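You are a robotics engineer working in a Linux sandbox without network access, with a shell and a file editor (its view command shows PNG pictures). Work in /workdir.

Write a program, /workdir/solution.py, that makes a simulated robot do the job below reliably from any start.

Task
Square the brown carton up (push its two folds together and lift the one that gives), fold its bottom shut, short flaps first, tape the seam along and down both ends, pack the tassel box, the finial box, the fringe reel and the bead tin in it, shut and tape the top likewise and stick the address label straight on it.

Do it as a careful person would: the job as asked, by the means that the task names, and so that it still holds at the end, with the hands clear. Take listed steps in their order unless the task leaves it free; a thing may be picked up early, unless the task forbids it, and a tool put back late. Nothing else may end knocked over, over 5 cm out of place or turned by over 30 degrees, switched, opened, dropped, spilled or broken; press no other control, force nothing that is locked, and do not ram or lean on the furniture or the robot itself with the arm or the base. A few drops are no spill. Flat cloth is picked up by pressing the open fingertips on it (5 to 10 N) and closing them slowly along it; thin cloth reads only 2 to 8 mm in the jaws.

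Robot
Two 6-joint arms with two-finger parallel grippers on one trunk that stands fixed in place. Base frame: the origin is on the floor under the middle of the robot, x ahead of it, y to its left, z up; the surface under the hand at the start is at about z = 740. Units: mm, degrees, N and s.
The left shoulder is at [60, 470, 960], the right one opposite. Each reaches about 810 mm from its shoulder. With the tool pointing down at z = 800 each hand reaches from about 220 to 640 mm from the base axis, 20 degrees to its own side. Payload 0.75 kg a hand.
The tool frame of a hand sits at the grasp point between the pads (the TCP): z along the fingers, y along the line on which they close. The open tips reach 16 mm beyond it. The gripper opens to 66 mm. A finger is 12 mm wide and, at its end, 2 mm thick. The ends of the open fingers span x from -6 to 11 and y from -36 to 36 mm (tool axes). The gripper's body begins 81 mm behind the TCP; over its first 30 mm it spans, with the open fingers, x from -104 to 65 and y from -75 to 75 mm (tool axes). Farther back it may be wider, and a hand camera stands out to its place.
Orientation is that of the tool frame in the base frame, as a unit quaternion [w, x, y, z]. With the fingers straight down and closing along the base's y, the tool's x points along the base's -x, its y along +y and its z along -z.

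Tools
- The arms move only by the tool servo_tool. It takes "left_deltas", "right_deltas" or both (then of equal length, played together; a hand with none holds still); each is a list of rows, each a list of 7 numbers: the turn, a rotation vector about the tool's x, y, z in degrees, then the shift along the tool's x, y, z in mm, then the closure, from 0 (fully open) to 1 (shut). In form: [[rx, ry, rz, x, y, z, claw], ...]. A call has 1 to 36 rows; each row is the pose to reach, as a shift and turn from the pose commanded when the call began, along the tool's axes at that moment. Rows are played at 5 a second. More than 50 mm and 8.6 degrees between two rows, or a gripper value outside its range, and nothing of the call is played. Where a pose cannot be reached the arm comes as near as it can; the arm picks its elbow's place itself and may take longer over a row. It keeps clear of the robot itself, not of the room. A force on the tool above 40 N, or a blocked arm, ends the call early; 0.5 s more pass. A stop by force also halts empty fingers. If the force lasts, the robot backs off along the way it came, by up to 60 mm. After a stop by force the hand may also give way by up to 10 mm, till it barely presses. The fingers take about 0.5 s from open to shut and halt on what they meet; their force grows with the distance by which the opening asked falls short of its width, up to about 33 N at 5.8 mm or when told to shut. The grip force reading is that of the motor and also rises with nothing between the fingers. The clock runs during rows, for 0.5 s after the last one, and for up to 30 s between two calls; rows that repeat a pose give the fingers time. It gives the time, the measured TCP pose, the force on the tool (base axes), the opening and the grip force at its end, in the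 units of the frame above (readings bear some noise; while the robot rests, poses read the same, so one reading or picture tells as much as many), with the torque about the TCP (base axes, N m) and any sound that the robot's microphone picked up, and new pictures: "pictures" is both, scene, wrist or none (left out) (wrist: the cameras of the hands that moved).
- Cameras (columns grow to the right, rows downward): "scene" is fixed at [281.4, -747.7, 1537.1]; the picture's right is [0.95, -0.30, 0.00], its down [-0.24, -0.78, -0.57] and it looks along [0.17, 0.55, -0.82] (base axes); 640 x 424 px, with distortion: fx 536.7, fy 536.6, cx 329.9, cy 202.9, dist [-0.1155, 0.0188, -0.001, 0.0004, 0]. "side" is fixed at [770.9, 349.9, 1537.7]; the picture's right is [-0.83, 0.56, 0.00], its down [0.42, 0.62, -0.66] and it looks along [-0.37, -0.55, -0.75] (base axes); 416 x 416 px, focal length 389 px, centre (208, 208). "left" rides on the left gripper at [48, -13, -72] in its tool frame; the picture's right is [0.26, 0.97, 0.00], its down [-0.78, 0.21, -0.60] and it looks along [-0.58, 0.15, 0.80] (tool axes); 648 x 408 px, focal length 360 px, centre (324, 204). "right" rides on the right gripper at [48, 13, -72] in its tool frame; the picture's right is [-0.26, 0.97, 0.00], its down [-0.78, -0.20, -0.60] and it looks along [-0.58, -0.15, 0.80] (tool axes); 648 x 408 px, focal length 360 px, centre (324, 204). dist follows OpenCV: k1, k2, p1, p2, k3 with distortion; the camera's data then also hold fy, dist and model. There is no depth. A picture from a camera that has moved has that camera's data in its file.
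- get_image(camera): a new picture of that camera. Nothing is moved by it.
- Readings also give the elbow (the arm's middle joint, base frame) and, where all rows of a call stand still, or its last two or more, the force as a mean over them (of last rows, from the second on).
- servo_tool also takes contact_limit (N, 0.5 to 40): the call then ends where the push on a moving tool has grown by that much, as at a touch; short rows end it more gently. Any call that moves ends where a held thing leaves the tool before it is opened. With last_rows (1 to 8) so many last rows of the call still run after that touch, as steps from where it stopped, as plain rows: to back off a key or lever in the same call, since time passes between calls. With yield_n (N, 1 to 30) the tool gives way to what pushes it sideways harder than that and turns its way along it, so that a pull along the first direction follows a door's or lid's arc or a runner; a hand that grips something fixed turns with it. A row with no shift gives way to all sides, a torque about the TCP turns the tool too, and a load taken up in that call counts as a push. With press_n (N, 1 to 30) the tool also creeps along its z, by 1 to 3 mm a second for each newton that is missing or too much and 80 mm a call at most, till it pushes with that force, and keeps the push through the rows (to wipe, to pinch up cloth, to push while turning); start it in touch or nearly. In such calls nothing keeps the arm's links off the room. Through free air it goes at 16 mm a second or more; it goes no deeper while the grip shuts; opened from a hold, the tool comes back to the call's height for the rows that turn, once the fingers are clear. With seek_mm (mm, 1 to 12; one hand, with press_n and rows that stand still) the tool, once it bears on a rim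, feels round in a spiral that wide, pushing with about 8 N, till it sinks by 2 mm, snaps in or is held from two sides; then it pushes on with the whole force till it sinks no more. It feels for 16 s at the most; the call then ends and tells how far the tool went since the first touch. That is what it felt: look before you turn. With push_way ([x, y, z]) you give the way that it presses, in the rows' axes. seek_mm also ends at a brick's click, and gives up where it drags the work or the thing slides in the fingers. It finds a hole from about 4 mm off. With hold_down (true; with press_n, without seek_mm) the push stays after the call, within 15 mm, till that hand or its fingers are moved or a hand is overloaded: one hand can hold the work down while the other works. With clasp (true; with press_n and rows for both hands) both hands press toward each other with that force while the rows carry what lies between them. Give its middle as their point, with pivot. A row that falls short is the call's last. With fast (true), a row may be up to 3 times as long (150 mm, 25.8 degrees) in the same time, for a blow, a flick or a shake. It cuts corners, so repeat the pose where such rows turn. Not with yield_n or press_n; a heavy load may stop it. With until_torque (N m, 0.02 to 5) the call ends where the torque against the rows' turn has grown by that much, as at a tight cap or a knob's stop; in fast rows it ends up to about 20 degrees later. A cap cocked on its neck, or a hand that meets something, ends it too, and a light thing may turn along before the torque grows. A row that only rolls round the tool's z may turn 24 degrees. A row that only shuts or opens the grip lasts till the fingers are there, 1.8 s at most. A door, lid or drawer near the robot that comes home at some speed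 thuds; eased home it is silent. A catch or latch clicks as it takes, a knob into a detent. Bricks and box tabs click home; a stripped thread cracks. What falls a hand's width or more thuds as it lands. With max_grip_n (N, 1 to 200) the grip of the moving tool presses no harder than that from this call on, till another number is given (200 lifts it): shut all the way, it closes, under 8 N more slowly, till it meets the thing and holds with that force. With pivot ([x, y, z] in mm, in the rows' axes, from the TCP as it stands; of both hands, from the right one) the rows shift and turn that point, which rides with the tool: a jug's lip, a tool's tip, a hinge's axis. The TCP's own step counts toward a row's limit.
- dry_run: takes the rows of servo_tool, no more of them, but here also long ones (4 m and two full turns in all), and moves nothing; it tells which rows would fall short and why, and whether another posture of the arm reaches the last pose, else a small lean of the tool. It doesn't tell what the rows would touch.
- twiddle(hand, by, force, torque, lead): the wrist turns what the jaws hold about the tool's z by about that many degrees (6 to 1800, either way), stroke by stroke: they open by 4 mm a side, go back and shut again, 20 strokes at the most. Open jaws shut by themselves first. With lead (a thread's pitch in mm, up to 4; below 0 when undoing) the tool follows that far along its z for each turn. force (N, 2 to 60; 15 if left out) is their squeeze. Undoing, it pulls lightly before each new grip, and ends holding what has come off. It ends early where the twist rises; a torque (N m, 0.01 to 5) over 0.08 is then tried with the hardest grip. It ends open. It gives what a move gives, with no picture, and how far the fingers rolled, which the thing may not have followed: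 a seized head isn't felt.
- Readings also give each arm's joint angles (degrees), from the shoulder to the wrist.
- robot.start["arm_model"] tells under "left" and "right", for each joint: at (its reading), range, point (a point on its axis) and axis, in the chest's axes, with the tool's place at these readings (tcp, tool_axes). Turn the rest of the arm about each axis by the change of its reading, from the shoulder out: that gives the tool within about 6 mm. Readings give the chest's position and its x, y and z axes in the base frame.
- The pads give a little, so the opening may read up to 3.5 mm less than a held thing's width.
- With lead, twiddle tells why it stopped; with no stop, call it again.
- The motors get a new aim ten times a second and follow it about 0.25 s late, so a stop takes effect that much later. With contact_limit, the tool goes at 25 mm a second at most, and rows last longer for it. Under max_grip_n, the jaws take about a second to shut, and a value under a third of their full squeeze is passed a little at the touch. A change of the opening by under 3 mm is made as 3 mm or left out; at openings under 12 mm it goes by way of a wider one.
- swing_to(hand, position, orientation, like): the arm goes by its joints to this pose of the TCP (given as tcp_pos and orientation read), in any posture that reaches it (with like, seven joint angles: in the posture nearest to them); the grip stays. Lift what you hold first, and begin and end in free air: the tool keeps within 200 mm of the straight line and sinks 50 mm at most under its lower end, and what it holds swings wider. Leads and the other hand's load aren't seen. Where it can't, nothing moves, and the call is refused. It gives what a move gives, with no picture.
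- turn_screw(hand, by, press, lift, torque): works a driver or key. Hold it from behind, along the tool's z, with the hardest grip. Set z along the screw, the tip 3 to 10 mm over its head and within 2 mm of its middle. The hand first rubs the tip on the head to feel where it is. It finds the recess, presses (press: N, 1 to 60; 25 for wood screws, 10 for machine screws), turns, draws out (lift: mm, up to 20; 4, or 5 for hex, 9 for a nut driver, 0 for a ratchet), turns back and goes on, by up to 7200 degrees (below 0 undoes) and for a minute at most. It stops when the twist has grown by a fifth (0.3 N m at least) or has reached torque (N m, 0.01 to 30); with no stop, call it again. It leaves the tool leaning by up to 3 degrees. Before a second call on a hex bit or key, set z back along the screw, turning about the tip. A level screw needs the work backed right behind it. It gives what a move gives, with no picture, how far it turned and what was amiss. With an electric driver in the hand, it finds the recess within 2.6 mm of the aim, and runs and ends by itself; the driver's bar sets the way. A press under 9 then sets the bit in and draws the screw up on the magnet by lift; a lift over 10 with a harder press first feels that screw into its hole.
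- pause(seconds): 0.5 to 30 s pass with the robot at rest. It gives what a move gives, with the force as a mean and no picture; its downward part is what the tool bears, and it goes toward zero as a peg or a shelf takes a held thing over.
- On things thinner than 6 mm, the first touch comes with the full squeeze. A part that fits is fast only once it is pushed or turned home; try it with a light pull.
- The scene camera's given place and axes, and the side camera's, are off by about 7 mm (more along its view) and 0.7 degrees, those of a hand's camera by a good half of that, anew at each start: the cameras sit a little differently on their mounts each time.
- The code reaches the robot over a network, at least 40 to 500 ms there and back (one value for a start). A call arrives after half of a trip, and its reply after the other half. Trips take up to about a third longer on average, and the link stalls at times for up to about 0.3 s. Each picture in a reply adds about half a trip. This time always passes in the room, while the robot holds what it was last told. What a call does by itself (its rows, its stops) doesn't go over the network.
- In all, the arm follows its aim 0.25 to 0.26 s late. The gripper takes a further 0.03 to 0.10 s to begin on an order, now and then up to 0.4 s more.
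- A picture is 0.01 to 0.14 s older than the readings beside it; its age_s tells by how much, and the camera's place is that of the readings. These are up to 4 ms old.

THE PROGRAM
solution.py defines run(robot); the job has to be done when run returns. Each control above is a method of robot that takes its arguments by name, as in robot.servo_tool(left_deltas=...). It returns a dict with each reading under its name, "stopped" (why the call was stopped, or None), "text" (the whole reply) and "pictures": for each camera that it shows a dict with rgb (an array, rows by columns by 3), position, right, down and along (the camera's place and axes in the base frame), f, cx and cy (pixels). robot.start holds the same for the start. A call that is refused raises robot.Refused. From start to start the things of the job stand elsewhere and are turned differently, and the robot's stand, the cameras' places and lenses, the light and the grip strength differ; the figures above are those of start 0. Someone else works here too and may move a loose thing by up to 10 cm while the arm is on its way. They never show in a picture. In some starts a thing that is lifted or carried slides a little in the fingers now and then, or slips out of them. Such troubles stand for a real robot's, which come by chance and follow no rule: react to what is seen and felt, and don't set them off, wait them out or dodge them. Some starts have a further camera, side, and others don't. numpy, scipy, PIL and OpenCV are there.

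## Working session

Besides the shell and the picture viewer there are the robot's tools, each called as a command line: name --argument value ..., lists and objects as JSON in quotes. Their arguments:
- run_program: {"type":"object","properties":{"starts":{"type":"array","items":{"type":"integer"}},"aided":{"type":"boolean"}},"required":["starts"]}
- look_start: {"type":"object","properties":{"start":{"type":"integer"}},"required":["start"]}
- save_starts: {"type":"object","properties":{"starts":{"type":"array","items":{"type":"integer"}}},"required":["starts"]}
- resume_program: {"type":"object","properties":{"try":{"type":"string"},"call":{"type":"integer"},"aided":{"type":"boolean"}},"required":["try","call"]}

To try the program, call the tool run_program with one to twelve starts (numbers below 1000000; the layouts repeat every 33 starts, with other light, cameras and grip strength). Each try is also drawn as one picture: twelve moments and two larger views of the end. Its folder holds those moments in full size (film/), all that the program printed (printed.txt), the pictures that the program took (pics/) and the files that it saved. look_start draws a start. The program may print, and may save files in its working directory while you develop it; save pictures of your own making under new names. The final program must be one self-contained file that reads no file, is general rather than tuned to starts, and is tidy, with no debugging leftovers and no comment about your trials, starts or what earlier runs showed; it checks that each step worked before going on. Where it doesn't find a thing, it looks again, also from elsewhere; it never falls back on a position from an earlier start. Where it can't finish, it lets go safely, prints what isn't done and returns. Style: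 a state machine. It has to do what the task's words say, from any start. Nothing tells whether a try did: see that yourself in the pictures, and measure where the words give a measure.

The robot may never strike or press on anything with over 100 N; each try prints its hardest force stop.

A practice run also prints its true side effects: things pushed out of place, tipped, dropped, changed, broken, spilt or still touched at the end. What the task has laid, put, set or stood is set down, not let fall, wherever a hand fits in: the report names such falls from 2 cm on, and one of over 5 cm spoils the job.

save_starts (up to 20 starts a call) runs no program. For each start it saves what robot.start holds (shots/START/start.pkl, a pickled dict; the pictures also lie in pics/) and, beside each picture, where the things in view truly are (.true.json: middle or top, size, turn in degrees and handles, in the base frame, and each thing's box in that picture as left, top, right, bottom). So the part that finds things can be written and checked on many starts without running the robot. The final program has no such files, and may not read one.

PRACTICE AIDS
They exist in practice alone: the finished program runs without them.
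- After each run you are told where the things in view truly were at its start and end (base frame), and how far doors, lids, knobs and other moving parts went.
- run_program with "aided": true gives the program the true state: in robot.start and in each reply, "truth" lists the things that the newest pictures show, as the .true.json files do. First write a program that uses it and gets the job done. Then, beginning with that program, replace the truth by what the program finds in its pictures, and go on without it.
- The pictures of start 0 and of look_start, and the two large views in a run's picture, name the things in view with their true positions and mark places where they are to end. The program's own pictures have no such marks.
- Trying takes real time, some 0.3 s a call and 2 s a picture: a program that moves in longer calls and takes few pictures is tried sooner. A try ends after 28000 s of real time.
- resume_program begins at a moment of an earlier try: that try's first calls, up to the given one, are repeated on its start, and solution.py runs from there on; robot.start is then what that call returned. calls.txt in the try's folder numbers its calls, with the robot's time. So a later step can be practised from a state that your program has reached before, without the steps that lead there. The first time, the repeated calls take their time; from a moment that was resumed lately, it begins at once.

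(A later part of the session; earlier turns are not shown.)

run_program --starts '[23,89,95,35,64,65,37,40,41,48,49,50]'

```text
start 23: the program ran to its end; ended at 1194 s after 480 calls; force stops 0; side effects: none; picture: runs/079_start23/film.png
truly, at the start (base frame, mm): brown carton middle [497.0, -246.0, 742.0], turned -117.0 degrees; tassel box middle [335.0, -30.0, 755.0], turned -139.0 degrees; brown carton inside top [457.0, -226.0, 828.0], turned -117.0 degrees; finial box middle [332.0, 206.0, 757.0], turned 67.0 degrees; fringe reel middle [471.0, -45.0, 759.0], turned -33.0 degrees; bead tin middle [544.0, 176.0, 757.0], turned 83.0 degrees; address label middle [597.0, 9.0, 815.0], turned -109.0 degrees; brown carton front bottom flap middle [413.0, -204.0, 742.0], turned to 0.0 degrees (shut 90.0, open 0.0); brown carton left bottom flap middle [432.0, -175.0, 749.0], turned to 0.0 degrees (shut 90.0, open 0.0); brown carton back bottom flap middle [336.0, -356.0, 752.0], turned to 0.0 degrees (shut 90.0, open 0.0); brown carton left wall middle [512.0, -215.0, 749.0], turned to 2.0 degrees (shut 90.0, open 0.0); brown carton right bottom flap middle [324.0, -389.0, 745.0], turned to -0.0 degrees (shut 90.0, open 0.0); brown carton back wall middle [420.0, -398.0, 752.0], turned to 178.0 degrees (shut 90.0, open 0.0); brown carton right wall middle [404.0, -430.0, 745.0], turned to 2.0 degrees (shut 90.0, open 0.0); brown carton left top flap middle [593.0, -255.0, 749.0], turned to 0.0 degrees (shut 90.0, open 0.0); brown carton front top flap middle [580.0, -289.0, 742.0], turned to 0.0 degrees (shut 90.0, open 0.0)
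truly, at the end (base frame, mm): brown carton middle [443.0, -96.0, 792.0], turned -46.0 degrees; tassel box middle [409.0, -126.0, 762.0], turned -47.0 degrees; brown carton inside top [380.0, -157.0, 748.0], turned -46.0 degrees; finial box middle [350.0, -183.0, 763.0], turned -46.0 degrees; fringe reel middle [409.0, -126.0, 796.0], turned -3.0 degrees; bead tin middle [352.0, -181.0, 797.0], turned 65.0 degrees; address label middle [396.0, -122.0, 845.0], turned -137.0 degrees; brown carton right top flap middle [434.0, -211.0, 839.0], turned to 90.0 degrees (shut 90.0, open 0.0); brown carton back top flap middle [345.0, -183.0, 843.0], turned to 90.3 degrees (shut 90.0, open 0.0); brown carton right wall middle [463.0, -243.0, 792.0], turned to 91.6 degrees (shut 90.0, open 0.0); brown carton back wall middle [314.0, -213.0, 792.0], turned to 88.4 degrees (shut 90.0, open 0.0); brown carton front top flap middle [412.0, -126.0, 843.0], turned to 90.3 degrees (shut 90.0, open 0.0); red tape gun middle [505.0, -674.0, 769.0], turned 12.0 degrees; brown carton left top flap middle [323.0, -99.0, 838.0], turned to 92.0 degrees (shut 90.0, open 0.0); brown carton back bottom flap middle [345.0, -183.0, 742.0], turned to 90.0 degrees (shut 90.0, open 0.0)
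truly, parts that move: brown carton front bottom flap turns from 90 (shut) to 0 (open) degrees: 0 at the start, 0 to 90.3 on the way, 90 at the end; brown carton left bottom flap turns from 90 (shut) to 0 (open) degrees: 0 at the start, 0 to 167.4 on the way, 89.7 at the end; brown carton back bottom flap turns from 90 (shut) to 0 (open) degrees: 0 at the start, 0 to 90.3 on the way, 90 at the end; brown carton left wall turns from 90 (shut) to 0 (open) degrees: 2 at the start, 2 to 135 on the way, 91.6 at the end; brown carton right bottom flap turns from 90 (shut) to 0 (open) degrees: -0 at the start, -0 to 159.2 on the way, 89.7 at the end; brown carton back wall turns from 90 (shut) to 0 (open) degrees: 178 at the start, 45 to 178 on the way, 88.4 at the end; brown carton right wall turns from 90 (shut) to 0 (open) degrees: 2 at the start, 2 to 135 on the way, 91.6 at the end; brown carton left top flap turns from 90 (shut) to 0 (open) degrees: 0 at the start, 0 to 167.6 on the way, 92 at the end

start 89: the program ran to its end; ended at 893 s after 367 calls; force stops 0; side effects: order label is still touched; picture: runs/079_start89/film.png
truly, at the start (base frame, mm): tassel box middle [335.0, -30.0, 755.0], turned -139.0 degrees; brown carton inside top [457.0, -226.0, 828.0], turned -117.0 degrees; finial box middle [332.0, 206.0, 757.0], turned 67.0 degrees; fringe reel middle [471.0, -45.0, 759.0], turned -33.0 degrees; bead tin middle [544.0, 176.0, 757.0], turned 83.0 degrees; address label middle [597.0, 9.0, 815.0], turned -109.0 degrees; brown carton back bottom flap middle [336.0, -356.0, 752.0], turned to 0.0 degrees (shut 90.0, open 0.0); brown carton front bottom flap middle [413.0, -204.0, 742.0], turned to 0.0 degrees (shut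 90.0, open 0.0); brown carton left bottom flap middle [432.0, -175.0, 749.0], turned to 0.0 degrees (shut 90.0, open 0.0); brown carton right bottom flap middle [324.0, -389.0, 745.0], turned to -0.0 degrees (shut 90.0, open 0.0); brown carton back wall middle [420.0, -398.0, 752.0], turned to 178.0 degrees (shut 90.0, open 0.0); brown carton left wall middle [512.0, -215.0, 749.0], turned to 2.0 degrees (shut 90.0, open 0.0); brown carton right wall middle [404.0, -430.0, 745.0], turned to 2.0 degrees (shut 90.0, open 0.0); label feeder middle [622.0, 0.0, 777.0], turned -109.0 degrees; brown carton back top flap middle [504.0, -440.0, 752.0], turned to 0.0 degrees (shut 90.0, open 0.0); brown carton left top flap middle [593.0, -255.0, 749.0], turned to 0.0 degrees (shut 90.0, open 0.0)
truly, at the end (base frame, mm): brown carton middle [445.0, -96.0, 792.0], turned -49.0 degrees; tassel box middle [413.0, -125.0, 762.0], turned -54.0 degrees; brown carton inside top [380.0, -153.0, 748.0], turned -49.0 degrees; finial box middle [352.0, -175.0, 763.0], turned -52.0 degrees; fringe reel middle [409.0, -130.0, 796.0], turned -5.0 degrees; bead tin middle [346.0, -182.0, 797.0], turned 61.0 degrees; address label middle [369.0, 22.0, 1008.0], turned 32.0 degrees; brown carton left top flap middle [325.0, -92.0, 838.0], turned to 91.9 degrees (shut 90.0, open 0.0); brown carton front top flap middle [413.0, -124.0, 843.0], turned to 90.3 degrees (shut 90.0, open 0.0); brown carton left wall middle [298.0, -59.0, 792.0], turned to 91.7 degrees (shut 90.0, open 0.0); brown carton back top flap middle [344.0, -178.0, 843.0], turned to 90.3 degrees (shut 90.0, open 0.0); brown carton left bottom flap middle [325.0, -93.0, 745.0], turned to 89.7 degrees (shut 90.0, open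 0.0); brown carton right top flap middle [431.0, -209.0, 839.0], turned to 90.3 degrees (shut 90.0, open 0.0); brown carton front bottom flap middle [413.0, -124.0, 742.0], turned to 90.0 degrees (shut 90.0, open 0.0); brown carton back wall middle [311.0, -206.0, 792.0], turned to 88.3 degrees (shut 90.0, open 0.0); brown carton right wall middle [458.0, -243.0, 792.0], turned to 91.7 degrees (shut 90.0, open 0.0)
truly, parts that move: brown carton back bottom flap turns from 90 (shut) to 0 (open) degrees: 0 at the start, 0 to 90.3 on the way, 90 at the end; brown carton front bottom flap turns from 90 (shut) to 0 (open) degrees: 0 at the start, 0 to 90.3 on the way, 90 at the end; brown carton left bottom flap turns from 90 (shut) to 0 (open) degrees: 0 at the start, 0 to 167.3 on the way, 89.7 at the end; brown carton right bottom flap turns from 90 (shut) to 0 (open) degrees: -0 at the start, -0 to 159.3 on the way, 89.7 at the end; brown carton back wall turns from 90 (shut) to 0 (open) degrees: 178 at the start, 45 to 178 on the way, 88.3 at the end; brown carton left wall turns from 90 (shut) to 0 (open) degrees: 2 at the start, 2 to 135 on the way, 91.7 at the end; brown carton right wall turns from 90 (shut) to 0 (open) degrees: 2 at the start, 2 to 135 on the way, 91.7 at the end; brown carton back top flap turns from 90 (shut) to 0 (open) degrees: 0 at the start, -5.7 to 90.3 on the way, 90.3 at the end

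start 95: the program ran to its end; ended at 985 s after 390 calls; force stops 0; side effects: none; picture: runs/079_start95/film.png
truly, at the start (base frame, mm): brown carton middle [480.0, -251.0, 742.0], turned -94.0 degrees; tassel box middle [322.0, -16.0, 755.0], turned -108.0 degrees; brown carton inside top [435.0, -248.0, 828.0], turned -94.0 degrees; finial box middle [421.0, 93.0, 757.0], turned -32.0 degrees; fringe reel middle [488.0, -47.0, 759.0], turned -94.0 degrees; bead tin middle [423.0, 197.0, 757.0], turned -37.0 degrees; address label middle [516.0, 68.0, 815.0], turned -86.0 degrees; brown carton back wall middle [469.0, -421.0, 752.0], turned to 178.0 degrees (shut 90.0, open 0.0); brown carton back bottom flap middle [375.0, -414.0, 752.0], turned to 0.0 degrees (shut 90.0, open 0.0); brown carton right wall middle [466.0, -456.0, 745.0], turned to 2.0 degrees (shut 90.0, open 0.0); brown carton right bottom flap middle [376.0, -450.0, 745.0], turned to -0.0 degrees (shut 90.0, open 0.0); brown carton back top flap middle [562.0, -427.0, 752.0], turned to 0.0 degrees (shut 90.0, open 0.0); brown carton right top flap middle [556.0, -462.0, 745.0], turned to -0.0 degrees (shut 90.0, open 0.0); label feeder middle [542.0, 70.0, 777.0], turned -86.0 degrees; brown carton front bottom flap middle [386.0, -245.0, 742.0], turned to 0.0 degrees (shut 90.0, open 0.0); brown carton left wall middle [482.0, -216.0, 749.0], turned to 2.0 degrees (shut 90.0, open 0.0)
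truly, at the end (base frame, mm): brown carton middle [458.0, -103.0, 792.0], turned -45.0 degrees; brown carton inside top [397.0, -165.0, 748.0], turned -45.0 degrees; finial box middle [372.0, -191.0, 763.0], turned -44.0 degrees; fringe reel middle [434.0, -132.0, 796.0], turned -151.0 degrees; bead tin middle [367.0, -191.0, 797.0], turned -54.0 degrees; address label middle [418.0, -127.0, 845.0], turned -134.0 degrees; brown carton right top flap middle [453.0, -217.0, 839.0], turned to 90.1 degrees (shut 90.0, open 0.0); brown carton back top flap middle [363.0, -192.0, 843.0], turned to 90.3 degrees (shut 90.0, open 0.0); brown carton back wall middle [333.0, -223.0, 792.0], turned to 88.3 degrees (shut 90.0, open 0.0); brown carton right wall middle [482.0, -249.0, 792.0], turned to 91.7 degrees (shut 90.0, open 0.0); brown carton front top flap middle [428.0, -134.0, 843.0], turned to 90.3 degrees (shut 90.0, open 0.0); label feeder middle [542.0, 70.0, 777.0], turned -86.0 degrees; brown carton left top flap middle [339.0, -109.0, 838.0], turned to 92.2 degrees (shut 90.0, open 0.0); red tape gun middle [541.0, -665.0, 769.0], turned -9.0 degrees; brown carton back bottom flap middle [363.0, -192.0, 742.0], turned to 90.0 degrees (shut 90.0, open 0.0)
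truly, parts that move: brown carton back wall turns from 90 (shut) to 0 (open) degrees: 178 at the start, 45 to 178 on the way, 88.3 at the end; brown carton back bottom flap turns from 90 (shut) to 0 (open) degrees: 0 at the start, 0 to 90.3 on the way, 90 at the end; brown carton right wall turns from 90 (shut) to 0 (open) degrees: 2 at the start, 2 to 135 on the way, 91.7 at the end; brown carton right bottom flap turns from 90 (shut) to 0 (open) degrees: -0 at the start, -0 to 159 on the way, 89.7 at the end; brown carton back top flap turns from 90 (shut) to 0 (open) degrees: 0 at the start, -3.6 to 90.4 on the way, 90.3 at the end; brown carton right top flap turns from 90 (shut) to 0 (open) degrees: -0 at the start, -0 to 158.9 on the way, 90.1 at the end; brown carton front bottom flap turns from 90 (shut) to 0 (open) degrees: 0 at the start, 0 to 90.3 on the way, 90 at the end; brown carton left wall turns from 90 (shut) to 0 (open) degrees: 2 at the start, 2 to 135 on the way, 91.7 at the end

start 35: the program ran to its end; ended at 1319 s after 546 calls; force stops 0; side effects: none; picture: runs/079_start35/film.png
truly, at the start (base frame, mm): brown carton middle [504.0, -187.0, 742.0], turned -100.0 degrees; tassel box middle [284.0, 7.0, 755.0], turned 96.0 degrees; brown carton inside top [460.0, -179.0, 828.0], turned -100.0 degrees; finial box middle [383.0, 15.0, 757.0], turned -130.0 degrees; fringe reel middle [376.0, 284.0, 759.0], turned -137.0 degrees; bead tin middle [343.0, 122.0, 757.0], turned 140.0 degrees; address label middle [510.0, 83.0, 815.0], turned -111.0 degrees; brown carton back bottom flap middle [382.0, -338.0, 752.0], turned to 0.0 degrees (shut 90.0, open 0.0); label feeder middle [534.0, 74.0, 777.0], turned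 -111.0 degrees; brown carton front bottom flap middle [412.0, -171.0, 742.0], turned to 0.0 degrees (shut 90.0, open 0.0); brown carton left bottom flap middle [422.0, -137.0, 749.0], turned to 0.0 degrees (shut 90.0, open 0.0); brown carton right bottom flap middle [380.0, -373.0, 745.0], turned to -0.0 degrees (shut 90.0, open 0.0); brown carton back wall middle [475.0, -354.0, 752.0], turned to 178.0 degrees (shut 90.0, open 0.0); brown carton left wall middle [510.0, -152.0, 749.0], turned to 2.0 degrees (shut 90.0, open 0.0); brown carton right wall middle [468.0, -389.0, 745.0], turned to 2.0 degrees (shut 90.0, open 0.0); brown carton back top flap middle [567.0, -370.0, 752.0], turned to 0.0 degrees (shut 90.0, open 0.0)
truly, at the end (base frame, mm): brown carton middle [445.0, -94.0, 792.0], turned -48.0 degrees; tassel box middle [410.0, -127.0, 762.0], turned 128.0 degrees; brown carton inside top [380.0, -152.0, 748.0], turned -48.0 degrees; finial box middle [350.0, -176.0, 764.0], turned 131.0 degrees; fringe reel middle [410.0, -121.0, 796.0], turned -127.0 degrees; bead tin middle [354.0, -178.0, 799.0], turned 137.0 degrees; address label middle [400.0, -114.0, 845.0], turned -137.0 degrees; brown carton right top flap middle [432.0, -208.0, 839.0], turned to 90.1 degrees (shut 90.0, open 0.0); brown carton back top flap middle [345.0, -178.0, 843.0], turned to 90.3 degrees (shut 90.0, open 0.0); brown carton right wall middle [459.0, -241.0, 792.0], turned to 91.4 degrees (shut 90.0, open 0.0); brown carton back wall middle [312.0, -206.0, 792.0], turned to 88.6 degrees (shut 90.0, open 0.0); red tape gun middle [507.0, -570.0, 769.0], turned -22.0 degrees; brown carton front top flap middle [413.0, -123.0, 843.0], turned to 90.3 degrees (shut 90.0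, open 0.0); brown carton left top flap middle [326.0, -92.0, 838.0], turned to 91.6 degrees (shut 90.0, open 0.0); label feeder middle [534.0, 74.0, 777.0], turned -111.0 degrees; brown carton back bottom flap middle [345.0, -177.0, 742.0], turned to 90.0 degrees (shut 90.0, open 0.0)
truly, parts that move: brown carton back bottom flap turns from 90 (shut) to 0 (open) degrees: 0 at the start, 0 to 90.3 on the way, 90 at the end; brown carton front bottom flap turns from 90 (shut) to 0 (open) degrees: 0 at the start, 0 to 90.3 on the way, 90 at the end; brown carton left bottom flap turns from 90 (shut) to 0 (open) degrees: 0 at the start, 0 to 167.4 on the way, 89.7 at the end; brown carton right bottom flap turns from 90 (shut) to 0 (open) degrees: -0 at the start, -0 to 159.5 on the way, 89.7 at the end; brown carton back wall turns from 90 (shut) to 0 (open) degrees: 178 at the start, 45 to 178 on the way, 88.6 at the end; brown carton left wall turns from 90 (shut) to 0 (open) degrees: 2 at the start, 2 to 135 on the way, 91.4 at the end; brown carton right wall turns from 90 (shut) to 0 (open) degrees: 2 at the start, 2 to 135 on the way, 91.4 at the end; brown carton back top flap turns from 90 (shut) to 0 (open) degrees: 0 at the start, -3.8 to 90.3 on the way, 90.3 at the end

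start 64: the program ran to its end; ended at 969 s after 423 calls; force stops 0; side effects: none; picture: runs/079_start64/film.png
truly, at the start (base frame, mm): brown carton middle [428.0, -144.0, 742.0], turned -85.0 degrees; tassel box middle [311.0, 47.0, 755.0], turned -23.0 degrees; brown carton inside top [383.0, -148.0, 828.0], turned -85.0 degrees; finial box middle [301.0, 194.0, 757.0], turned -118.0 degrees; fringe reel middle [439.0, 64.0, 759.0], turned -104.0 degrees; bead tin middle [424.0, 171.0, 757.0], turned 61.0 degrees; address label middle [544.0, 152.0, 815.0], turned -117.0 degrees; brown carton front bottom flap middle [334.0, -152.0, 742.0], turned to 0.0 degrees (shut 90.0, open 0.0); brown carton left bottom flap middle [335.0, -117.0, 749.0], turned to 0.0 degrees (shut 90.0, open 0.0); brown carton back bottom flap middle [349.0, -321.0, 752.0], turned to 0.0 degrees (shut 90.0, open 0.0); brown carton left wall middle [425.0, -109.0, 749.0], turned to 2.0 degrees (shut 90.0, open 0.0); brown carton back wall middle [442.0, -313.0, 752.0], turned to 178.0 degrees (shut 90.0, open 0.0); brown carton front top flap middle [521.0, -136.0, 742.0], turned to 0.0 degrees (shut 90.0, open 0.0); brown carton left top flap middle [514.0, -101.0, 749.0], turned to 0.0 degrees (shut 90.0, open 0.0); brown carton back top flap middle [536.0, -305.0, 752.0], turned to 0.0 degrees (shut 90.0, open 0.0); label feeder middle [567.0, 141.0, 777.0], turned -117.0 degrees
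truly, at the end (base frame, mm): brown carton middle [455.0, -104.0, 792.0], turned -43.0 degrees; tassel box middle [428.0, -140.0, 762.0], turned -50.0 degrees; brown carton inside top [395.0, -167.0, 748.0], turned -43.0 degrees; finial box middle [369.0, -193.0, 763.0], turned -46.0 degrees; fringe reel middle [420.0, -142.0, 796.0], turned -105.0 degrees; bead tin middle [362.0, -200.0, 797.0], turned 57.0 degrees; address label middle [412.0, -130.0, 845.0], turned -133.0 degrees; brown carton right top flap middle [452.0, -219.0, 839.0], turned to 90.0 degrees (shut 90.0, open 0.0); brown carton back top flap middle [363.0, -196.0, 843.0], turned to 90.3 degrees (shut 90.0, open 0.0); brown carton back wall middle [333.0, -228.0, 792.0], turned to 88.8 degrees (shut 90.0, open 0.0); red tape gun middle [517.0, -565.0, 769.0], turned 2.0 degrees; brown carton right wall middle [483.0, -249.0, 792.0], turned to 91.2 degrees (shut 90.0, open 0.0); label feeder middle [567.0, 141.0, 777.0], turned -117.0 degrees; brown carton front top flap middle [425.0, -135.0, 843.0], turned to 90.3 degrees (shut 90.0, open 0.0); brown carton left top flap middle [336.0, -112.0, 838.0], turned to 91.1 degrees (shut 90.0, open 0.0); brown carton back bottom flap middle [363.0, -196.0, 742.0], turned to 90.0 degrees (shut 90.0, open 0.0)
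truly, parts that move: brown carton front bottom flap turns from 90 (shut) to 0 (open) degrees: 0 at the start, 0 to 90.3 on the way, 90 at the end; brown carton left bottom flap turns from 90 (shut) to 0 (open) degrees: 0 at the start, 0 to 167.9 on the way, 89.7 at the end; brown carton back bottom flap turns from 90 (shut) to 0 (open) degrees: 0 at the start, 0 to 90.3 on the way, 90 at the end; brown carton left wall turns from 90 (shut) to 0 (open) degrees: 2 at the start, 2 to 135 on the way, 91.2 at the end; brown carton back wall turns from 90 (shut) to 0 (open) degrees: 178 at the start, 45 to 178 on the way, 88.8 at the end; brown carton front top flap turns from 90 (shut) to 0 (open) degrees: 0 at the start, -0.1 to 90.3 on the way, 90.3 at the end; brown carton left top flap turns from 90 (shut) to 0 (open) degrees: 0 at the start, 0 to 167.2 on the way, 91.1 at the end; brown carton back top flap turns from 90 (shut) to 0 (open) degrees: 0 at the start, -4.2 to 90.3 on the way, 90.3 at the end

start 65: the program ran to its end; ended at 878 s after 350 calls; force stops 0; side effects: none; picture: runs/079_start65/film.png
truly, at the start (base frame, mm): brown carton middle [469.0, -81.0, 742.0], turned -73.0 degrees; tassel box middle [358.0, 127.0, 755.0], turned -145.0 degrees; brown carton inside top [426.0, -93.0, 828.0], turned -73.0 degrees; finial box middle [411.0, 263.0, 757.0], turned 36.0 degrees; fringe reel middle [462.0, 104.0, 759.0], turned 85.0 degrees; bead tin middle [556.0, 189.0, 757.0], turned -138.0 degrees; address label middle [643.0, 112.0, 815.0], turned -89.0 degrees; brown carton left bottom flap middle [373.0, -73.0, 749.0], turned to 0.0 degrees (shut 90.0, open 0.0); brown carton front bottom flap middle [379.0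, -107.0, 742.0], turned to 0.0 degrees (shut 90.0, open 0.0); brown carton left wall middle [459.0, -47.0, 749.0], turned to 2.0 degrees (shut 90.0, open 0.0); brown carton back bottom flap middle [427.0, -270.0, 752.0], turned to 0.0 degrees (shut 90.0, open 0.0); brown carton left top flap middle [545.0, -21.0, 749.0], turned to 0.0 degrees (shut 90.0, open 0.0); label feeder middle [669.0, 113.0, 777.0], turned -89.0 degrees; brown carton front top flap middle [559.0, -54.0, 742.0], turned to 0.0 degrees (shut 90.0, open 0.0); brown carton back wall middle [517.0, -243.0, 752.0], turned to 178.0 degrees (shut 90.0, open 0.0)
truly, at the end (base frame, mm): brown carton middle [456.0, -103.0, 792.0], turned -41.0 degrees; tassel box middle [430.0, -138.0, 762.0], turned 132.0 degrees; brown carton inside top [399.0, -168.0, 748.0], turned -41.0 degrees; finial box middle [373.0, -197.0, 763.0], turned -42.0 degrees; fringe reel middle [425.0, -135.0, 796.0], turned 92.0 degrees; bead tin middle [369.0, -197.0, 797.0], turned -150.0 degrees; address label middle [415.0, -131.0, 845.0], turned -131.0 degrees; red tape gun middle [494.0, -507.0, 769.0], turned -17.0 degrees; brown carton right top flap middle [457.0, -218.0, 839.0], turned to 90.0 degrees (shut 90.0, open 0.0); brown carton back top flap middle [367.0, -198.0, 843.0], turned to 90.3 degrees (shut 90.0, open 0.0); brown carton back wall middle [338.0, -231.0, 792.0], turned to 88.4 degrees (shut 90.0, open 0.0); brown carton right wall middle [489.0, -247.0, 792.0], turned to 91.6 degrees (shut 90.0, open 0.0); brown carton front top flap middle [428.0, -136.0, 843.0], turned to 90.3 degrees (shut 90.0, open 0.0); brown carton left top flap middle [337.0, -116.0, 838.0], turned to 92.1 degrees (shut 90.0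, open 0.0); brown carton back bottom flap middle [367.0, -198.0, 742.0], turned to 90.0 degrees (shut 90.0, open 0.0)
truly, parts that move: brown carton left bottom flap turns from 90 (shut) to 0 (open) degrees: 0 at the start, 0 to 168 on the way, 89.7 at the end; brown carton front bottom flap turns from 90 (shut) to 0 (open) degrees: 0 at the start, 0 to 90.3 on the way, 90 at the end; brown carton left wall turns from 90 (shut) to 0 (open) degrees: 2 at the start, 2 to 135 on the way, 91.6 at the end; brown carton back bottom flap turns from 90 (shut) to 0 (open) degrees: 0 at the start, 0 to 90.3 on the way, 90 at the end; brown carton left top flap turns from 90 (shut) to 0 (open) degrees: 0 at the start, 0 to 167.8 on the way, 92.1 at the end; brown carton front top flap turns from 90 (shut) to 0 (open) degrees: 0 at the start, -0.2 to 90.3 on the way, 90.3 at the end; brown carton back wall turns from 90 (shut) to 0 (open) degrees: 178 at the start, 45 to 178 on the way, 88.4 at the end; brown carton back top flap turns from 90 (shut) to 0 (open) degrees: 0 at the start, -5.1 to 90.4 on the way, 90.3 at the end

start 37: the program ran to its end; ended at 1007 s after 363 calls; force stops 0; side effects: none; picture: runs/079_start37/film.png
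truly, at the start (base frame, mm): brown carton middle [484.0, -269.0, 742.0], turned -79.0 degrees; tassel box middle [321.0, -124.0, 755.0], turned -1.0 degrees; brown carton inside top [440.0, -277.0, 828.0], turned -79.0 degrees; finial box middle [307.0, 62.0, 757.0], turned 97.0 degrees; fringe reel middle [505.0, 170.0, 759.0], turned -1.0 degrees; bead tin middle [411.0, 60.0, 757.0], turned 74.0 degrees; address label middle [515.0, 11.0, 815.0], turned -87.0 degrees; brown carton left bottom flap middle [389.0, -251.0, 749.0], turned to 0.0 degrees (shut 90.0, open 0.0); brown carton front bottom flap middle [391.0, -286.0, 742.0], turned to 0.0 degrees (shut 90.0, open 0.0); brown carton left wall middle [477.0, -235.0, 749.0], turned to 2.0 degrees (shut 90.0, open 0.0); brown carton back bottom flap middle [422.0, -453.0, 752.0], turned to 0.0 degrees (shut 90.0, open 0.0); brown carton back wall middle [515.0, -436.0, 752.0], turned to 178.0 degrees (shut 90.0, open 0.0); brown carton right bottom flap middle [433.0, -487.0, 745.0], turned to -0.0 degrees (shut 90.0, open 0.0); brown carton left top flap middle [566.0, -218.0, 749.0], turned to 0.0 degrees (shut 90.0, open 0.0); brown carton front top flap middle [576.0, -252.0, 742.0], turned to 0.0 degrees (shut 90.0, open 0.0); brown carton back top flap middle [607.0, -419.0, 752.0], turned to 0.0 degrees (shut 90.0, open 0.0)
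truly, at the end (base frame, mm): brown carton middle [456.0, -93.0, 792.0], turned -44.0 degrees; tassel box middle [428.0, -123.0, 762.0], turned 136.0 degrees; brown carton inside top [395.0, -155.0, 748.0], turned -44.0 degrees; finial box middle [367.0, -183.0, 763.0], turned 136.0 degrees; fringe reel middle [424.0, -128.0, 796.0], turned -12.0 degrees; address label middle [417.0, -115.0, 845.0], turned -135.0 degrees; brown carton right top flap middle [450.0, -207.0, 839.0], turned to 90.0 degrees (shut 90.0, open 0.0); brown carton back top flap middle [360.0, -182.0, 843.0], turned to 90.3 degrees (shut 90.0, open 0.0); brown carton back wall middle [330.0, -213.0, 792.0], turned to 87.9 degrees (shut 90.0, open 0.0); brown carton right wall middle [480.0, -238.0, 792.0], turned to 92.1 degrees (shut 90.0, open 0.0); brown carton front top flap middle [425.0, -124.0, 843.0], turned to 90.3 degrees (shut 90.0, open 0.0); red tape gun middle [528.0, -675.0, 769.0], turned 24.0 degrees; brown carton left top flap middle [335.0, -99.0, 837.0], turned to 92.7 degrees (shut 90.0, open 0.0); brown carton back bottom flap middle [360.0, -182.0, 742.0], turned to 90.0 degrees (shut 90.0, open 0.0); pale spindle middle [460.0, 754.0, 791.0], turned -90.0 degrees
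truly, parts that move: brown carton left bottom flap turns from 90 (shut) to 0 (open) degrees: 0 at the start, 0 to 167.3 on the way, 89.7 at the end; brown carton front bottom flap turns from 90 (shut) to 0 (open) degrees: 0 at the start, 0 to 90.3 on the way, 90 at the end; brown carton left wall turns from 90 (shut) to 0 (open) degrees: 2 at the start, 2 to 135 on the way, 92.1 at the end; brown carton back bottom flap turns from 90 (shut) to 0 (open) degrees: 0 at the start, 0 to 90.3 on the way, 90 at the end; brown carton back wall turns from 90 (shut) to 0 (open) degrees: 178 at the start, 45 to 178 on the way, 87.9 at the end; brown carton right bottom flap turns from 90 (shut) to 0 (open) degrees: -0 at the start, -0 to 159.4 on the way, 89.7 at the end; brown carton left top flap turns from 90 (shut) to 0 (open) degrees: 0 at the start, 0 to 167.7 on the way, 92.7 at the end; brown carton front top flap turns from 90 (shut) to 0 (open) degrees: 0 at the start, 0 to 90.3 on the way, 90.3 at the end

start 40: the program ran to its end; ended at 824 s after 352 calls; force stops 0; side effects: none; picture: runs/079_start40/film.png
truly, at the start (base frame, mm): brown carton middle [461.0, -154.0, 742.0], turned -98.0 degrees; tassel box middle [345.0, 42.0, 755.0], turned 170.0 degrees; brown carton inside top [416.0, -148.0, 828.0], turned -98.0 degrees; finial box middle [318.0, 248.0, 757.0], turned 74.0 degrees; fringe reel middle [439.0, 51.0, 759.0], turned 179.0 degrees; bead tin middle [434.0, 249.0, 757.0], turned -46.0 degrees; address label middle [546.0, 135.0, 815.0], turned -65.0 degrees; brown carton left bottom flap middle [376.0, -107.0, 749.0], turned to 0.0 degrees (shut 90.0, open 0.0); brown carton front bottom flap middle [368.0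, -142.0, 742.0], turned to 0.0 degrees (shut 90.0, open 0.0); label feeder middle [570.0, 146.0, 777.0], turned -65.0 degrees; brown carton back bottom flap middle [345.0, -310.0, 752.0], turned to 0.0 degrees (shut 90.0, open 0.0); brown carton left wall middle [465.0, -119.0, 749.0], turned to 2.0 degrees (shut 90.0, open 0.0); brown carton right bottom flap middle [344.0, -345.0, 745.0], turned to -0.0 degrees (shut 90.0, open 0.0); brown carton back wall middle [438.0, -323.0, 752.0], turned to 178.0 degrees (shut 90.0, open 0.0); brown carton right wall middle [433.0, -358.0, 745.0], turned to 2.0 degrees (shut 90.0, open 0.0); brown carton left top flap middle [555.0, -132.0, 749.0], turned to 0.0 degrees (shut 90.0, open 0.0)
truly, at the end (base frame, mm): brown carton middle [449.0, -97.0, 792.0], turned -46.0 degrees; tassel box middle [417.0, -130.0, 762.0], turned 128.0 degrees; brown carton inside top [387.0, -158.0, 748.0], turned -46.0 degrees; finial box middle [359.0, -181.0, 764.0], turned 133.0 degrees; fringe reel middle [414.0, -132.0, 796.0], turned 163.0 degrees; bead tin middle [360.0, -189.0, 799.0], turned -65.0 degrees; address label middle [408.0, -120.0, 845.0], turned -136.0 degrees; brown carton right top flap middle [441.0, -212.0, 839.0], turned to 90.0 degrees (shut 90.0, open 0.0); brown carton back top flap middle [353.0, -185.0, 843.0], turned to 90.2 degrees (shut 90.0, open 0.0); red tape gun middle [489.0, -528.0, 769.0], turned -3.0 degrees; brown carton right wall middle [470.0, -244.0, 792.0], turned to 91.3 degrees (shut 90.0, open 0.0); brown carton back wall middle [322.0, -215.0, 792.0], turned to 88.7 degrees (shut 90.0, open 0.0); label feeder middle [570.0, 146.0, 777.0], turned -65.0 degrees; brown carton front top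 flap middle [418.0, -127.0, 843.0], turned to 90.3 degrees (shut 90.0, open 0.0); brown carton left top flap middle [330.0, -100.0, 838.0], turned to 91.0 degrees (shut 90.0, open 0.0); brown carton back bottom flap middle [353.0, -185.0, 742.0], turned to 90.0 degrees (shut 90.0, open 0.0)
truly, parts that move: brown carton left bottom flap turns from 90 (shut) to 0 (open) degrees: 0 at the start, 0 to 167.5 on the way, 89.7 at the end; brown carton front bottom flap turns from 90 (shut) to 0 (open) degrees: 0 at the start, 0 to 90.3 on the way, 90 at the end; brown carton back bottom flap turns from 90 (shut) to 0 (open) degrees: 0 at the start, 0 to 90.3 on the way, 90 at the end; brown carton left wall turns from 90 (shut) to 0 (open) degrees: 2 at the start, 2 to 135 on the way, 91.3 at the end; brown carton right bottom flap turns from 90 (shut) to 0 (open) degrees: -0 at the start, -0 to 158.9 on the way, 89.7 at the end; brown carton back wall turns from 90 (shut) to 0 (open) degrees: 178 at the start, 45 to 178 on the way, 88.7 at the end; brown carton right wall turns from 90 (shut) to 0 (open) degrees: 2 at the start, 2 to 135 on the way, 91.3 at the end; brown carton left top flap turns from 90 (shut) to 0 (open) degrees: 0 at the start, 0 to 167.3 on the way, 91 at the end

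start 41: the program ran to its end; ended at 863 s after 346 calls; force stops 0; side effects: bead tin was let fall 2 cm into its place; picture: runs/079_start41/film.png
truly, at the start (base frame, mm): tassel box middle [447.0, 123.0, 755.0], turned -85.0 degrees; brown carton inside top [448.0, -154.0, 828.0], turned -101.0 degrees; finial box middle [339.0, 137.0, 757.0], turned 140.0 degrees; fringe reel middle [474.0, 19.0, 759.0], turned -69.0 degrees; bead tin middle [457.0, 229.0, 757.0], turned 92.0 degrees; address label middle [590.0, 80.0, 815.0], turned -90.0 degrees; brown carton back bottom flap middle [367.0, -311.0, 752.0], turned to 0.0 degrees (shut 90.0, open 0.0); brown carton front bottom flap middle [400.0, -144.0, 742.0], turned to 0.0 degrees (shut 90.0, open 0.0); brown carton left bottom flap middle [411.0, -111.0, 749.0], turned to 0.0 degrees (shut 90.0, open 0.0); brown carton right bottom flap middle [364.0, -346.0, 745.0], turned to -0.0 degrees (shut 90.0, open 0.0); brown carton back wall middle [459.0, -329.0, 752.0], turned to 178.0 degrees (shut 90.0, open 0.0); brown carton left wall middle [499.0, -128.0, 749.0], turned to 2.0 degrees (shut 90.0, open 0.0); brown carton right wall middle [453.0, -364.0, 745.0], turned to 2.0 degrees (shut 90.0, open 0.0); label feeder middle [616.0, 80.0, 777.0], turned -90.0 degrees; brown carton back top flap middle [551.0, -347.0, 752.0], turned to 0.0 degrees (shut 90.0, open 0.0); brown carton front top flap middle [584.0, -180.0, 742.0], turned to 0.0 degrees (shut 90.0, open 0.0)
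truly, at the end (base frame, mm): brown carton middle [449.0, -95.0, 792.0], turned -43.0 degrees; tassel box middle [412.0, -132.0, 762.0], turned -45.0 degrees; brown carton inside top [389.0, -158.0, 748.0], turned -43.0 degrees; finial box middle [362.0, -186.0, 763.0], turned 138.0 degrees; fringe reel middle [413.0, -135.0, 796.0], turned -68.0 degrees; bead tin middle [359.0, -188.0, 797.0], turned 77.0 degrees; address label middle [408.0, -119.0, 845.0], turned -134.0 degrees; brown carton right top flap middle [446.0, -209.0, 839.0], turned to 90.0 degrees (shut 90.0, open 0.0); brown carton back top flap middle [356.0, -186.0, 843.0], turned to 90.3 degrees (shut 90.0, open 0.0); brown carton back wall middle [326.0, -218.0, 792.0], turned to 88.5 degrees (shut 90.0, open 0.0); brown carton right wall middle [476.0, -240.0, 792.0], turned to 91.5 degrees (shut 90.0, open 0.0); red tape gun middle [512.0, -585.0, 769.0], turned 5.0 degrees; brown carton front top flap middle [419.0, -126.0, 843.0], turned to 90.3 degrees (shut 90.0, open 0.0); brown carton left top flap middle [330.0, -103.0, 838.0], turned to 91.8 degrees (shut 90.0, open 0.0); brown carton right bottom flap middle [446.0, -209.0, 745.0], turned to 89.7 degrees (shut 90.0, open 0.0); brown carton back bottom flap middle [356.0, -186.0, 742.0], turned to 90.0 degrees (shut 90.0, open 0.0)
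truly, parts that move: brown carton back bottom flap turns from 90 (shut) to 0 (open) degrees: 0 at the start, 0 to 90.3 on the way, 90 at the end; brown carton front bottom flap turns from 90 (shut) to 0 (open) degrees: 0 at the start, 0 to 90.3 on the way, 90 at the end; brown carton left bottom flap turns from 90 (shut) to 0 (open) degrees: 0 at the start, 0 to 167.5 on the way, 89.7 at the end; brown carton right bottom flap turns from 90 (shut) to 0 (open) degrees: -0 at the start, -0 to 159.5 on the way, 89.7 at the end; brown carton back wall turns from 90 (shut) to 0 (open) degrees: 178 at the start, 45 to 178 on the way, 88.5 at the end; brown carton left wall turns from 90 (shut) to 0 (open) degrees: 2 at the start, 2 to 135 on the way, 91.5 at the end; brown carton right wall turns from 90 (shut) to 0 (open) degrees: 2 at the start, 2 to 135 on the way, 91.5 at the end; brown carton back top flap turns from 90 (shut) to 0 (open) degrees: 0 at the start, -4.5 to 90.3 on the way, 90.3 at the end

start 48: the program ran to its end; ended at 830 s after 361 calls; force stops 0; side effects: none; picture: runs/079_start48/film.png
truly, at the start (base frame, mm): brown carton middle [516.0, -202.0, 742.0], turned -85.0 degrees; tassel box middle [286.0, 12.0, 755.0], turned 88.0 degrees; brown carton inside top [472.0, -206.0, 828.0], turned -85.0 degrees; finial box middle [379.0, 65.0, 757.0], turned 19.0 degrees; fringe reel middle [445.0, -22.0, 759.0], turned -8.0 degrees; bead tin middle [445.0, 197.0, 757.0], turned -27.0 degrees; address label middle [573.0, 31.0, 815.0], turned -83.0 degrees; brown carton front bottom flap middle [423.0, -210.0, 742.0], turned to 0.0 degrees (shut 90.0, open 0.0); brown carton left bottom flap middle [424.0, -175.0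, 749.0], turned to 0.0 degrees (shut 90.0, open 0.0); brown carton back bottom flap middle [437.0, -380.0, 752.0], turned to 0.0 degrees (shut 90.0, open 0.0); brown carton left wall middle [513.0, -167.0, 749.0], turned to 2.0 degrees (shut 90.0, open 0.0); brown carton back wall middle [531.0, -372.0, 752.0], turned to 178.0 degrees (shut 90.0, open 0.0); brown carton left top flap middle [603.0, -160.0, 749.0], turned to 0.0 degrees (shut 90.0, open 0.0); brown carton front top flap middle [610.0, -195.0, 742.0], turned to 0.0 degrees (shut 90.0, open 0.0); label feeder middle [599.0, 34.0, 777.0], turned -83.0 degrees; brown carton back top flap middle [624.0, -364.0, 752.0], turned to 0.0 degrees (shut 90.0, open 0.0)
truly, at the end (base frame, mm): brown carton middle [449.0, -95.0, 792.0], turned -45.0 degrees; tassel box middle [425.0, -118.0, 762.0], turned 135.0 degrees; brown carton inside top [388.0, -157.0, 748.0], turned -45.0 degrees; finial box middle [359.0, -186.0, 763.0], turned -43.0 degrees; fringe reel middle [417.0, -125.0, 796.0], turned -48.0 degrees; bead tin middle [353.0, -187.0, 797.0], turned -48.0 degrees; address label middle [407.0, -120.0, 845.0], turned -134.0 degrees; brown carton right top flap middle [443.0, -210.0, 839.0], turned to 90.0 degrees (shut 90.0, open 0.0); brown carton back top flap middle [355.0, -185.0, 843.0], turned to 90.3 degrees (shut 90.0, open 0.0); brown carton back wall middle [324.0, -216.0, 792.0], turned to 88.7 degrees (shut 90.0, open 0.0); brown carton right wall middle [473.0, -241.0, 792.0], turned to 91.3 degrees (shut 90.0, open 0.0); red tape gun middle [509.0, -639.0, 769.0], turned 8.0 degrees; brown carton front top flap middle [419.0, -126.0, 843.0], turned to 90.3 degrees (shut 90.0, open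 0.0); brown carton left top flap middle [330.0, -101.0, 838.0], turned to 91.2 degrees (shut 90.0, open 0.0); brown carton back bottom flap middle [355.0, -185.0, 742.0], turned to 90.0 degrees (shut 90.0, open 0.0)
truly, parts that move: brown carton front bottom flap turns from 90 (shut) to 0 (open) degrees: 0 at the start, 0 to 90.3 on the way, 90 at the end; brown carton left bottom flap turns from 90 (shut) to 0 (open) degrees: 0 at the start, 0 to 167.3 on the way, 89.7 at the end; brown carton back bottom flap turns from 90 (shut) to 0 (open) degrees: 0 at the start, 0 to 90.3 on the way, 90 at the end; brown carton left wall turns from 90 (shut) to 0 (open) degrees: 2 at the start, 2 to 135 on the way, 91.3 at the end; brown carton back wall turns from 90 (shut) to 0 (open) degrees: 178 at the start, 45 to 178 on the way, 88.7 at the end; brown carton left top flap turns from 90 (shut) to 0 (open) degrees: 0 at the start, 0 to 167.4 on the way, 91.2 at the end; brown carton front top flap turns from 90 (shut) to 0 (open) degrees: 0 at the start, 0 to 90.3 on the way, 90.3 at the end; brown carton back top flap turns from 90 (shut) to 0 (open) degrees: 0 at the start, -5 to 90.3 on the way, 90.3 at the end

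start 49: the program ran to its end; ended at 849 s after 363 calls; force stops 0; side effects: order label is still touched; picture: runs/079_start49/film.png
truly, at the start (base frame, mm): brown carton middle [361.0, -197.0, 742.0], turned -76.0 degrees; tassel box middle [317.0, 7.0, 755.0], turned 57.0 degrees; brown carton inside top [318.0, -208.0, 828.0], turned -76.0 degrees; finial box middle [318.0, 140.0, 757.0], turned -17.0 degrees; fringe reel middle [426.0, 39.0, 759.0], turned -143.0 degrees; bead tin middle [419.0, 237.0, 757.0], turned -19.0 degrees; address label middle [559.0, 98.0, 815.0], turned -79.0 degrees; brown carton left wall middle [353.0, -163.0, 749.0], turned to 2.0 degrees (shut 90.0, open 0.0); brown carton left bottom flap middle [265.0, -185.0, 749.0], turned to 0.0 degrees (shut 90.0, open 0.0); brown carton front bottom flap middle [270.0, -220.0, 742.0], turned to 0.0 degrees (shut 90.0, open 0.0); label feeder middle [584.0, 103.0, 777.0], turned -79.0 degrees; brown carton back wall middle [402.0, -362.0, 752.0], turned to 178.0 degrees (shut 90.0, open 0.0); brown carton left top flap middle [440.0, -141.0, 749.0], turned to 0.0 degrees (shut 90.0, open 0.0); brown carton front top flap middle [452.0, -175.0, 742.0], turned to 0.0 degrees (shut 90.0, open 0.0); brown carton back bottom flap middle [311.0, -385.0, 752.0], turned to 0.0 degrees (shut 90.0, open 0.0); brown carton back top flap middle [493.0, -339.0, 752.0], turned to 0.0 degrees (shut 90.0, open 0.0)
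truly, at the end (base frame, mm): brown carton middle [455.0, -102.0, 792.0], turned -45.0 degrees; tassel box middle [430.0, -130.0, 762.0], turned 130.0 degrees; brown carton inside top [393.0, -163.0, 748.0], turned -45.0 degrees; finial box middle [366.0, -189.0, 763.0], turned -46.0 degrees; fringe reel middle [424.0, -134.0, 796.0], turned -147.0 degrees; bead tin middle [362.0, -194.0, 797.0], turned -18.0 degrees; address label middle [345.0, -38.0, 1012.0], turned 36.0 degrees; brown carton left top flap middle [336.0, -107.0, 838.0], turned to 91.4 degrees (shut 90.0, open 0.0); brown carton front top flap middle [424.0, -133.0, 843.0], turned to 90.3 degrees (shut 90.0, open 0.0); brown carton left wall middle [306.0, -75.0, 792.0], turned to 91.3 degrees (shut 90.0, open 0.0); brown carton back top flap middle [360.0, -191.0, 843.0], turned to 90.3 degrees (shut 90.0, open 0.0); brown carton left bottom flap middle [336.0, -107.0, 745.0], turned to 89.7 degrees (shut 90.0, open 0.0); brown carton right top flap middle [448.0, -217.0, 839.0], turned to 90.4 degrees (shut 90.0, open 0.0); brown carton back wall middle [329.0, -222.0, 792.0], turned to 88.7 degrees (shut 90.0, open 0.0); brown carton front bottom flap middle [424.0, -133.0, 742.0], turned to 90.0 degrees (shut 90.0, open 0.0); red tape gun middle [503.0, -592.0, 769.0], turned 7.0 degrees
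truly, parts that move: brown carton left wall turns from 90 (shut) to 0 (open) degrees: 2 at the start, 2 to 135 on the way, 91.3 at the end; brown carton left bottom flap turns from 90 (shut) to 0 (open) degrees: 0 at the start, 0 to 167.5 on the way, 89.7 at the end; brown carton front bottom flap turns from 90 (shut) to 0 (open) degrees: 0 at the start, 0 to 90.3 on the way, 90 at the end; brown carton back wall turns from 90 (shut) to 0 (open) degrees: 178 at the start, 45 to 178 on the way, 88.7 at the end; brown carton left top flap turns from 90 (shut) to 0 (open) degrees: 0 at the start, 0 to 167.4 on the way, 91.4 at the end; brown carton front top flap turns from 90 (shut) to 0 (open) degrees: 0 at the start, 0 to 90.3 on the way, 90.3 at the end; brown carton back bottom flap turns from 90 (shut) to 0 (open) degrees: 0 at the start, 0 to 90.3 on the way, 90 at the end; brown carton back top flap turns from 90 (shut) to 0 (open) degrees: 0 at the start, -4 to 90.3 on the way, 90.3 at the end

start 50: the program ran to its end; ended at 865 s after 326 calls; force stops 0; side effects: none; picture: runs/079_start50/film.png
truly, at the start (base frame, mm): brown carton middle [425.0, -108.0, 742.0], turned -88.0 degrees; tassel box middle [306.0, 80.0, 755.0], turned -57.0 degrees; brown carton inside top [381.0, -110.0, 828.0], turned -88.0 degrees; finial box middle [469.0, 182.0, 757.0], turned -80.0 degrees; fringe reel middle [482.0, 82.0, 759.0], turned 108.0 degrees; bead tin middle [311.0, 283.0, 757.0], turned -62.0 degrees; address label middle [579.0, 127.0, 815.0], turned -79.0 degrees; brown carton left wall middle [424.0, -73.0, 749.0], turned to 2.0 degrees (shut 90.0, open 0.0); brown carton left bottom flap middle [334.0, -76.0, 749.0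], turned to 0.0 degrees (shut 90.0, open 0.0); brown carton front bottom flap middle [332.0, -112.0, 742.0], turned to 0.0 degrees (shut 90.0, open 0.0); brown carton back wall middle [432.0, -278.0, 752.0], turned to 178.0 degrees (shut 90.0, open 0.0); brown carton left top flap middle [514.0, -69.0, 749.0], turned to 0.0 degrees (shut 90.0, open 0.0); brown carton front top flap middle [519.0, -104.0, 742.0], turned to 0.0 degrees (shut 90.0, open 0.0); brown carton back bottom flap middle [338.0, -281.0, 752.0], turned to 0.0 degrees (shut 90.0, open 0.0); brown carton right wall middle [433.0, -313.0, 745.0], turned to 2.0 degrees (shut 90.0, open 0.0); brown carton back top flap middle [526.0, -274.0, 752.0], turned to 0.0 degrees (shut 90.0, open 0.0)
truly, at the end (base frame, mm): brown carton middle [457.0, -95.0, 792.0], turned -43.0 degrees; tassel box middle [427.0, -130.0, 762.0], turned -43.0 degrees; brown carton inside top [399.0, -158.0, 748.0], turned -43.0 degrees; finial box middle [372.0, -186.0, 763.0], turned -43.0 degrees; fringe reel middle [422.0, -133.0, 796.0], turned 112.0 degrees; bead tin middle [363.0, -192.0, 797.0], turned -120.0 degrees; address label middle [417.0, -120.0, 845.0], turned -133.0 degrees; brown carton right top flap middle [456.0, -209.0, 839.0], turned to 90.0 degrees (shut 90.0, open 0.0); brown carton back top flap middle [365.0, -187.0, 843.0], turned to 90.3 degrees (shut 90.0, open 0.0); brown carton back wall middle [336.0, -219.0, 792.0], turned to 88.3 degrees (shut 90.0, open 0.0); red tape gun middle [537.0, -541.0, 769.0], turned -15.0 degrees; brown carton right wall middle [486.0, -239.0, 792.0], turned to 91.7 degrees (shut 90.0, open 0.0); brown carton front top flap middle [428.0, -126.0, 843.0], turned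 to 90.3 degrees (shut 90.0, open 0.0); brown carton left top flap middle [338.0, -105.0, 838.0], turned to 92.1 degrees (shut 90.0, open 0.0); label feeder middle [605.0, 132.0, 777.0], turned -79.0 degrees; brown carton back bottom flap middle [365.0, -187.0, 742.0], turned to 90.0 degrees (shut 90.0, open 0.0)
truly, parts that move: brown carton left wall turns from 90 (shut) to 0 (open) degrees: 2 at the start, 2 to 134.9 on the way, 91.7 at the end; brown carton left bottom flap turns from 90 (shut) to 0 (open) degrees: 0 at the start, 0 to 167.3 on the way, 89.7 at the end; brown carton front bottom flap turns from 90 (shut) to 0 (open) degrees: 0 at the start, 0 to 90.3 on the way, 90 at the end; brown carton back wall turns from 90 (shut) to 0 (open) degrees: 178 at the start, 45.1 to 178 on the way, 88.3 at the end; brown carton left top flap turns from 90 (shut) to 0 (open) degrees: 0 at the start, 0 to 167.4 on the way, 92.1 at the end; brown carton front top flap turns from 90 (shut) to 0 (open) degrees: 0 at the start, 0 to 90.3 on the way, 90.3 at the end; brown carton back bottom flap turns from 90 (shut) to 0 (open) degrees: 0 at the start, 0 to 90.3 on the way, 90 at the end; brown carton right wall turns from 90 (shut) to 0 (open) degrees: 2 at the start, 2 to 134.9 on the way, 91.7 at the end
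```

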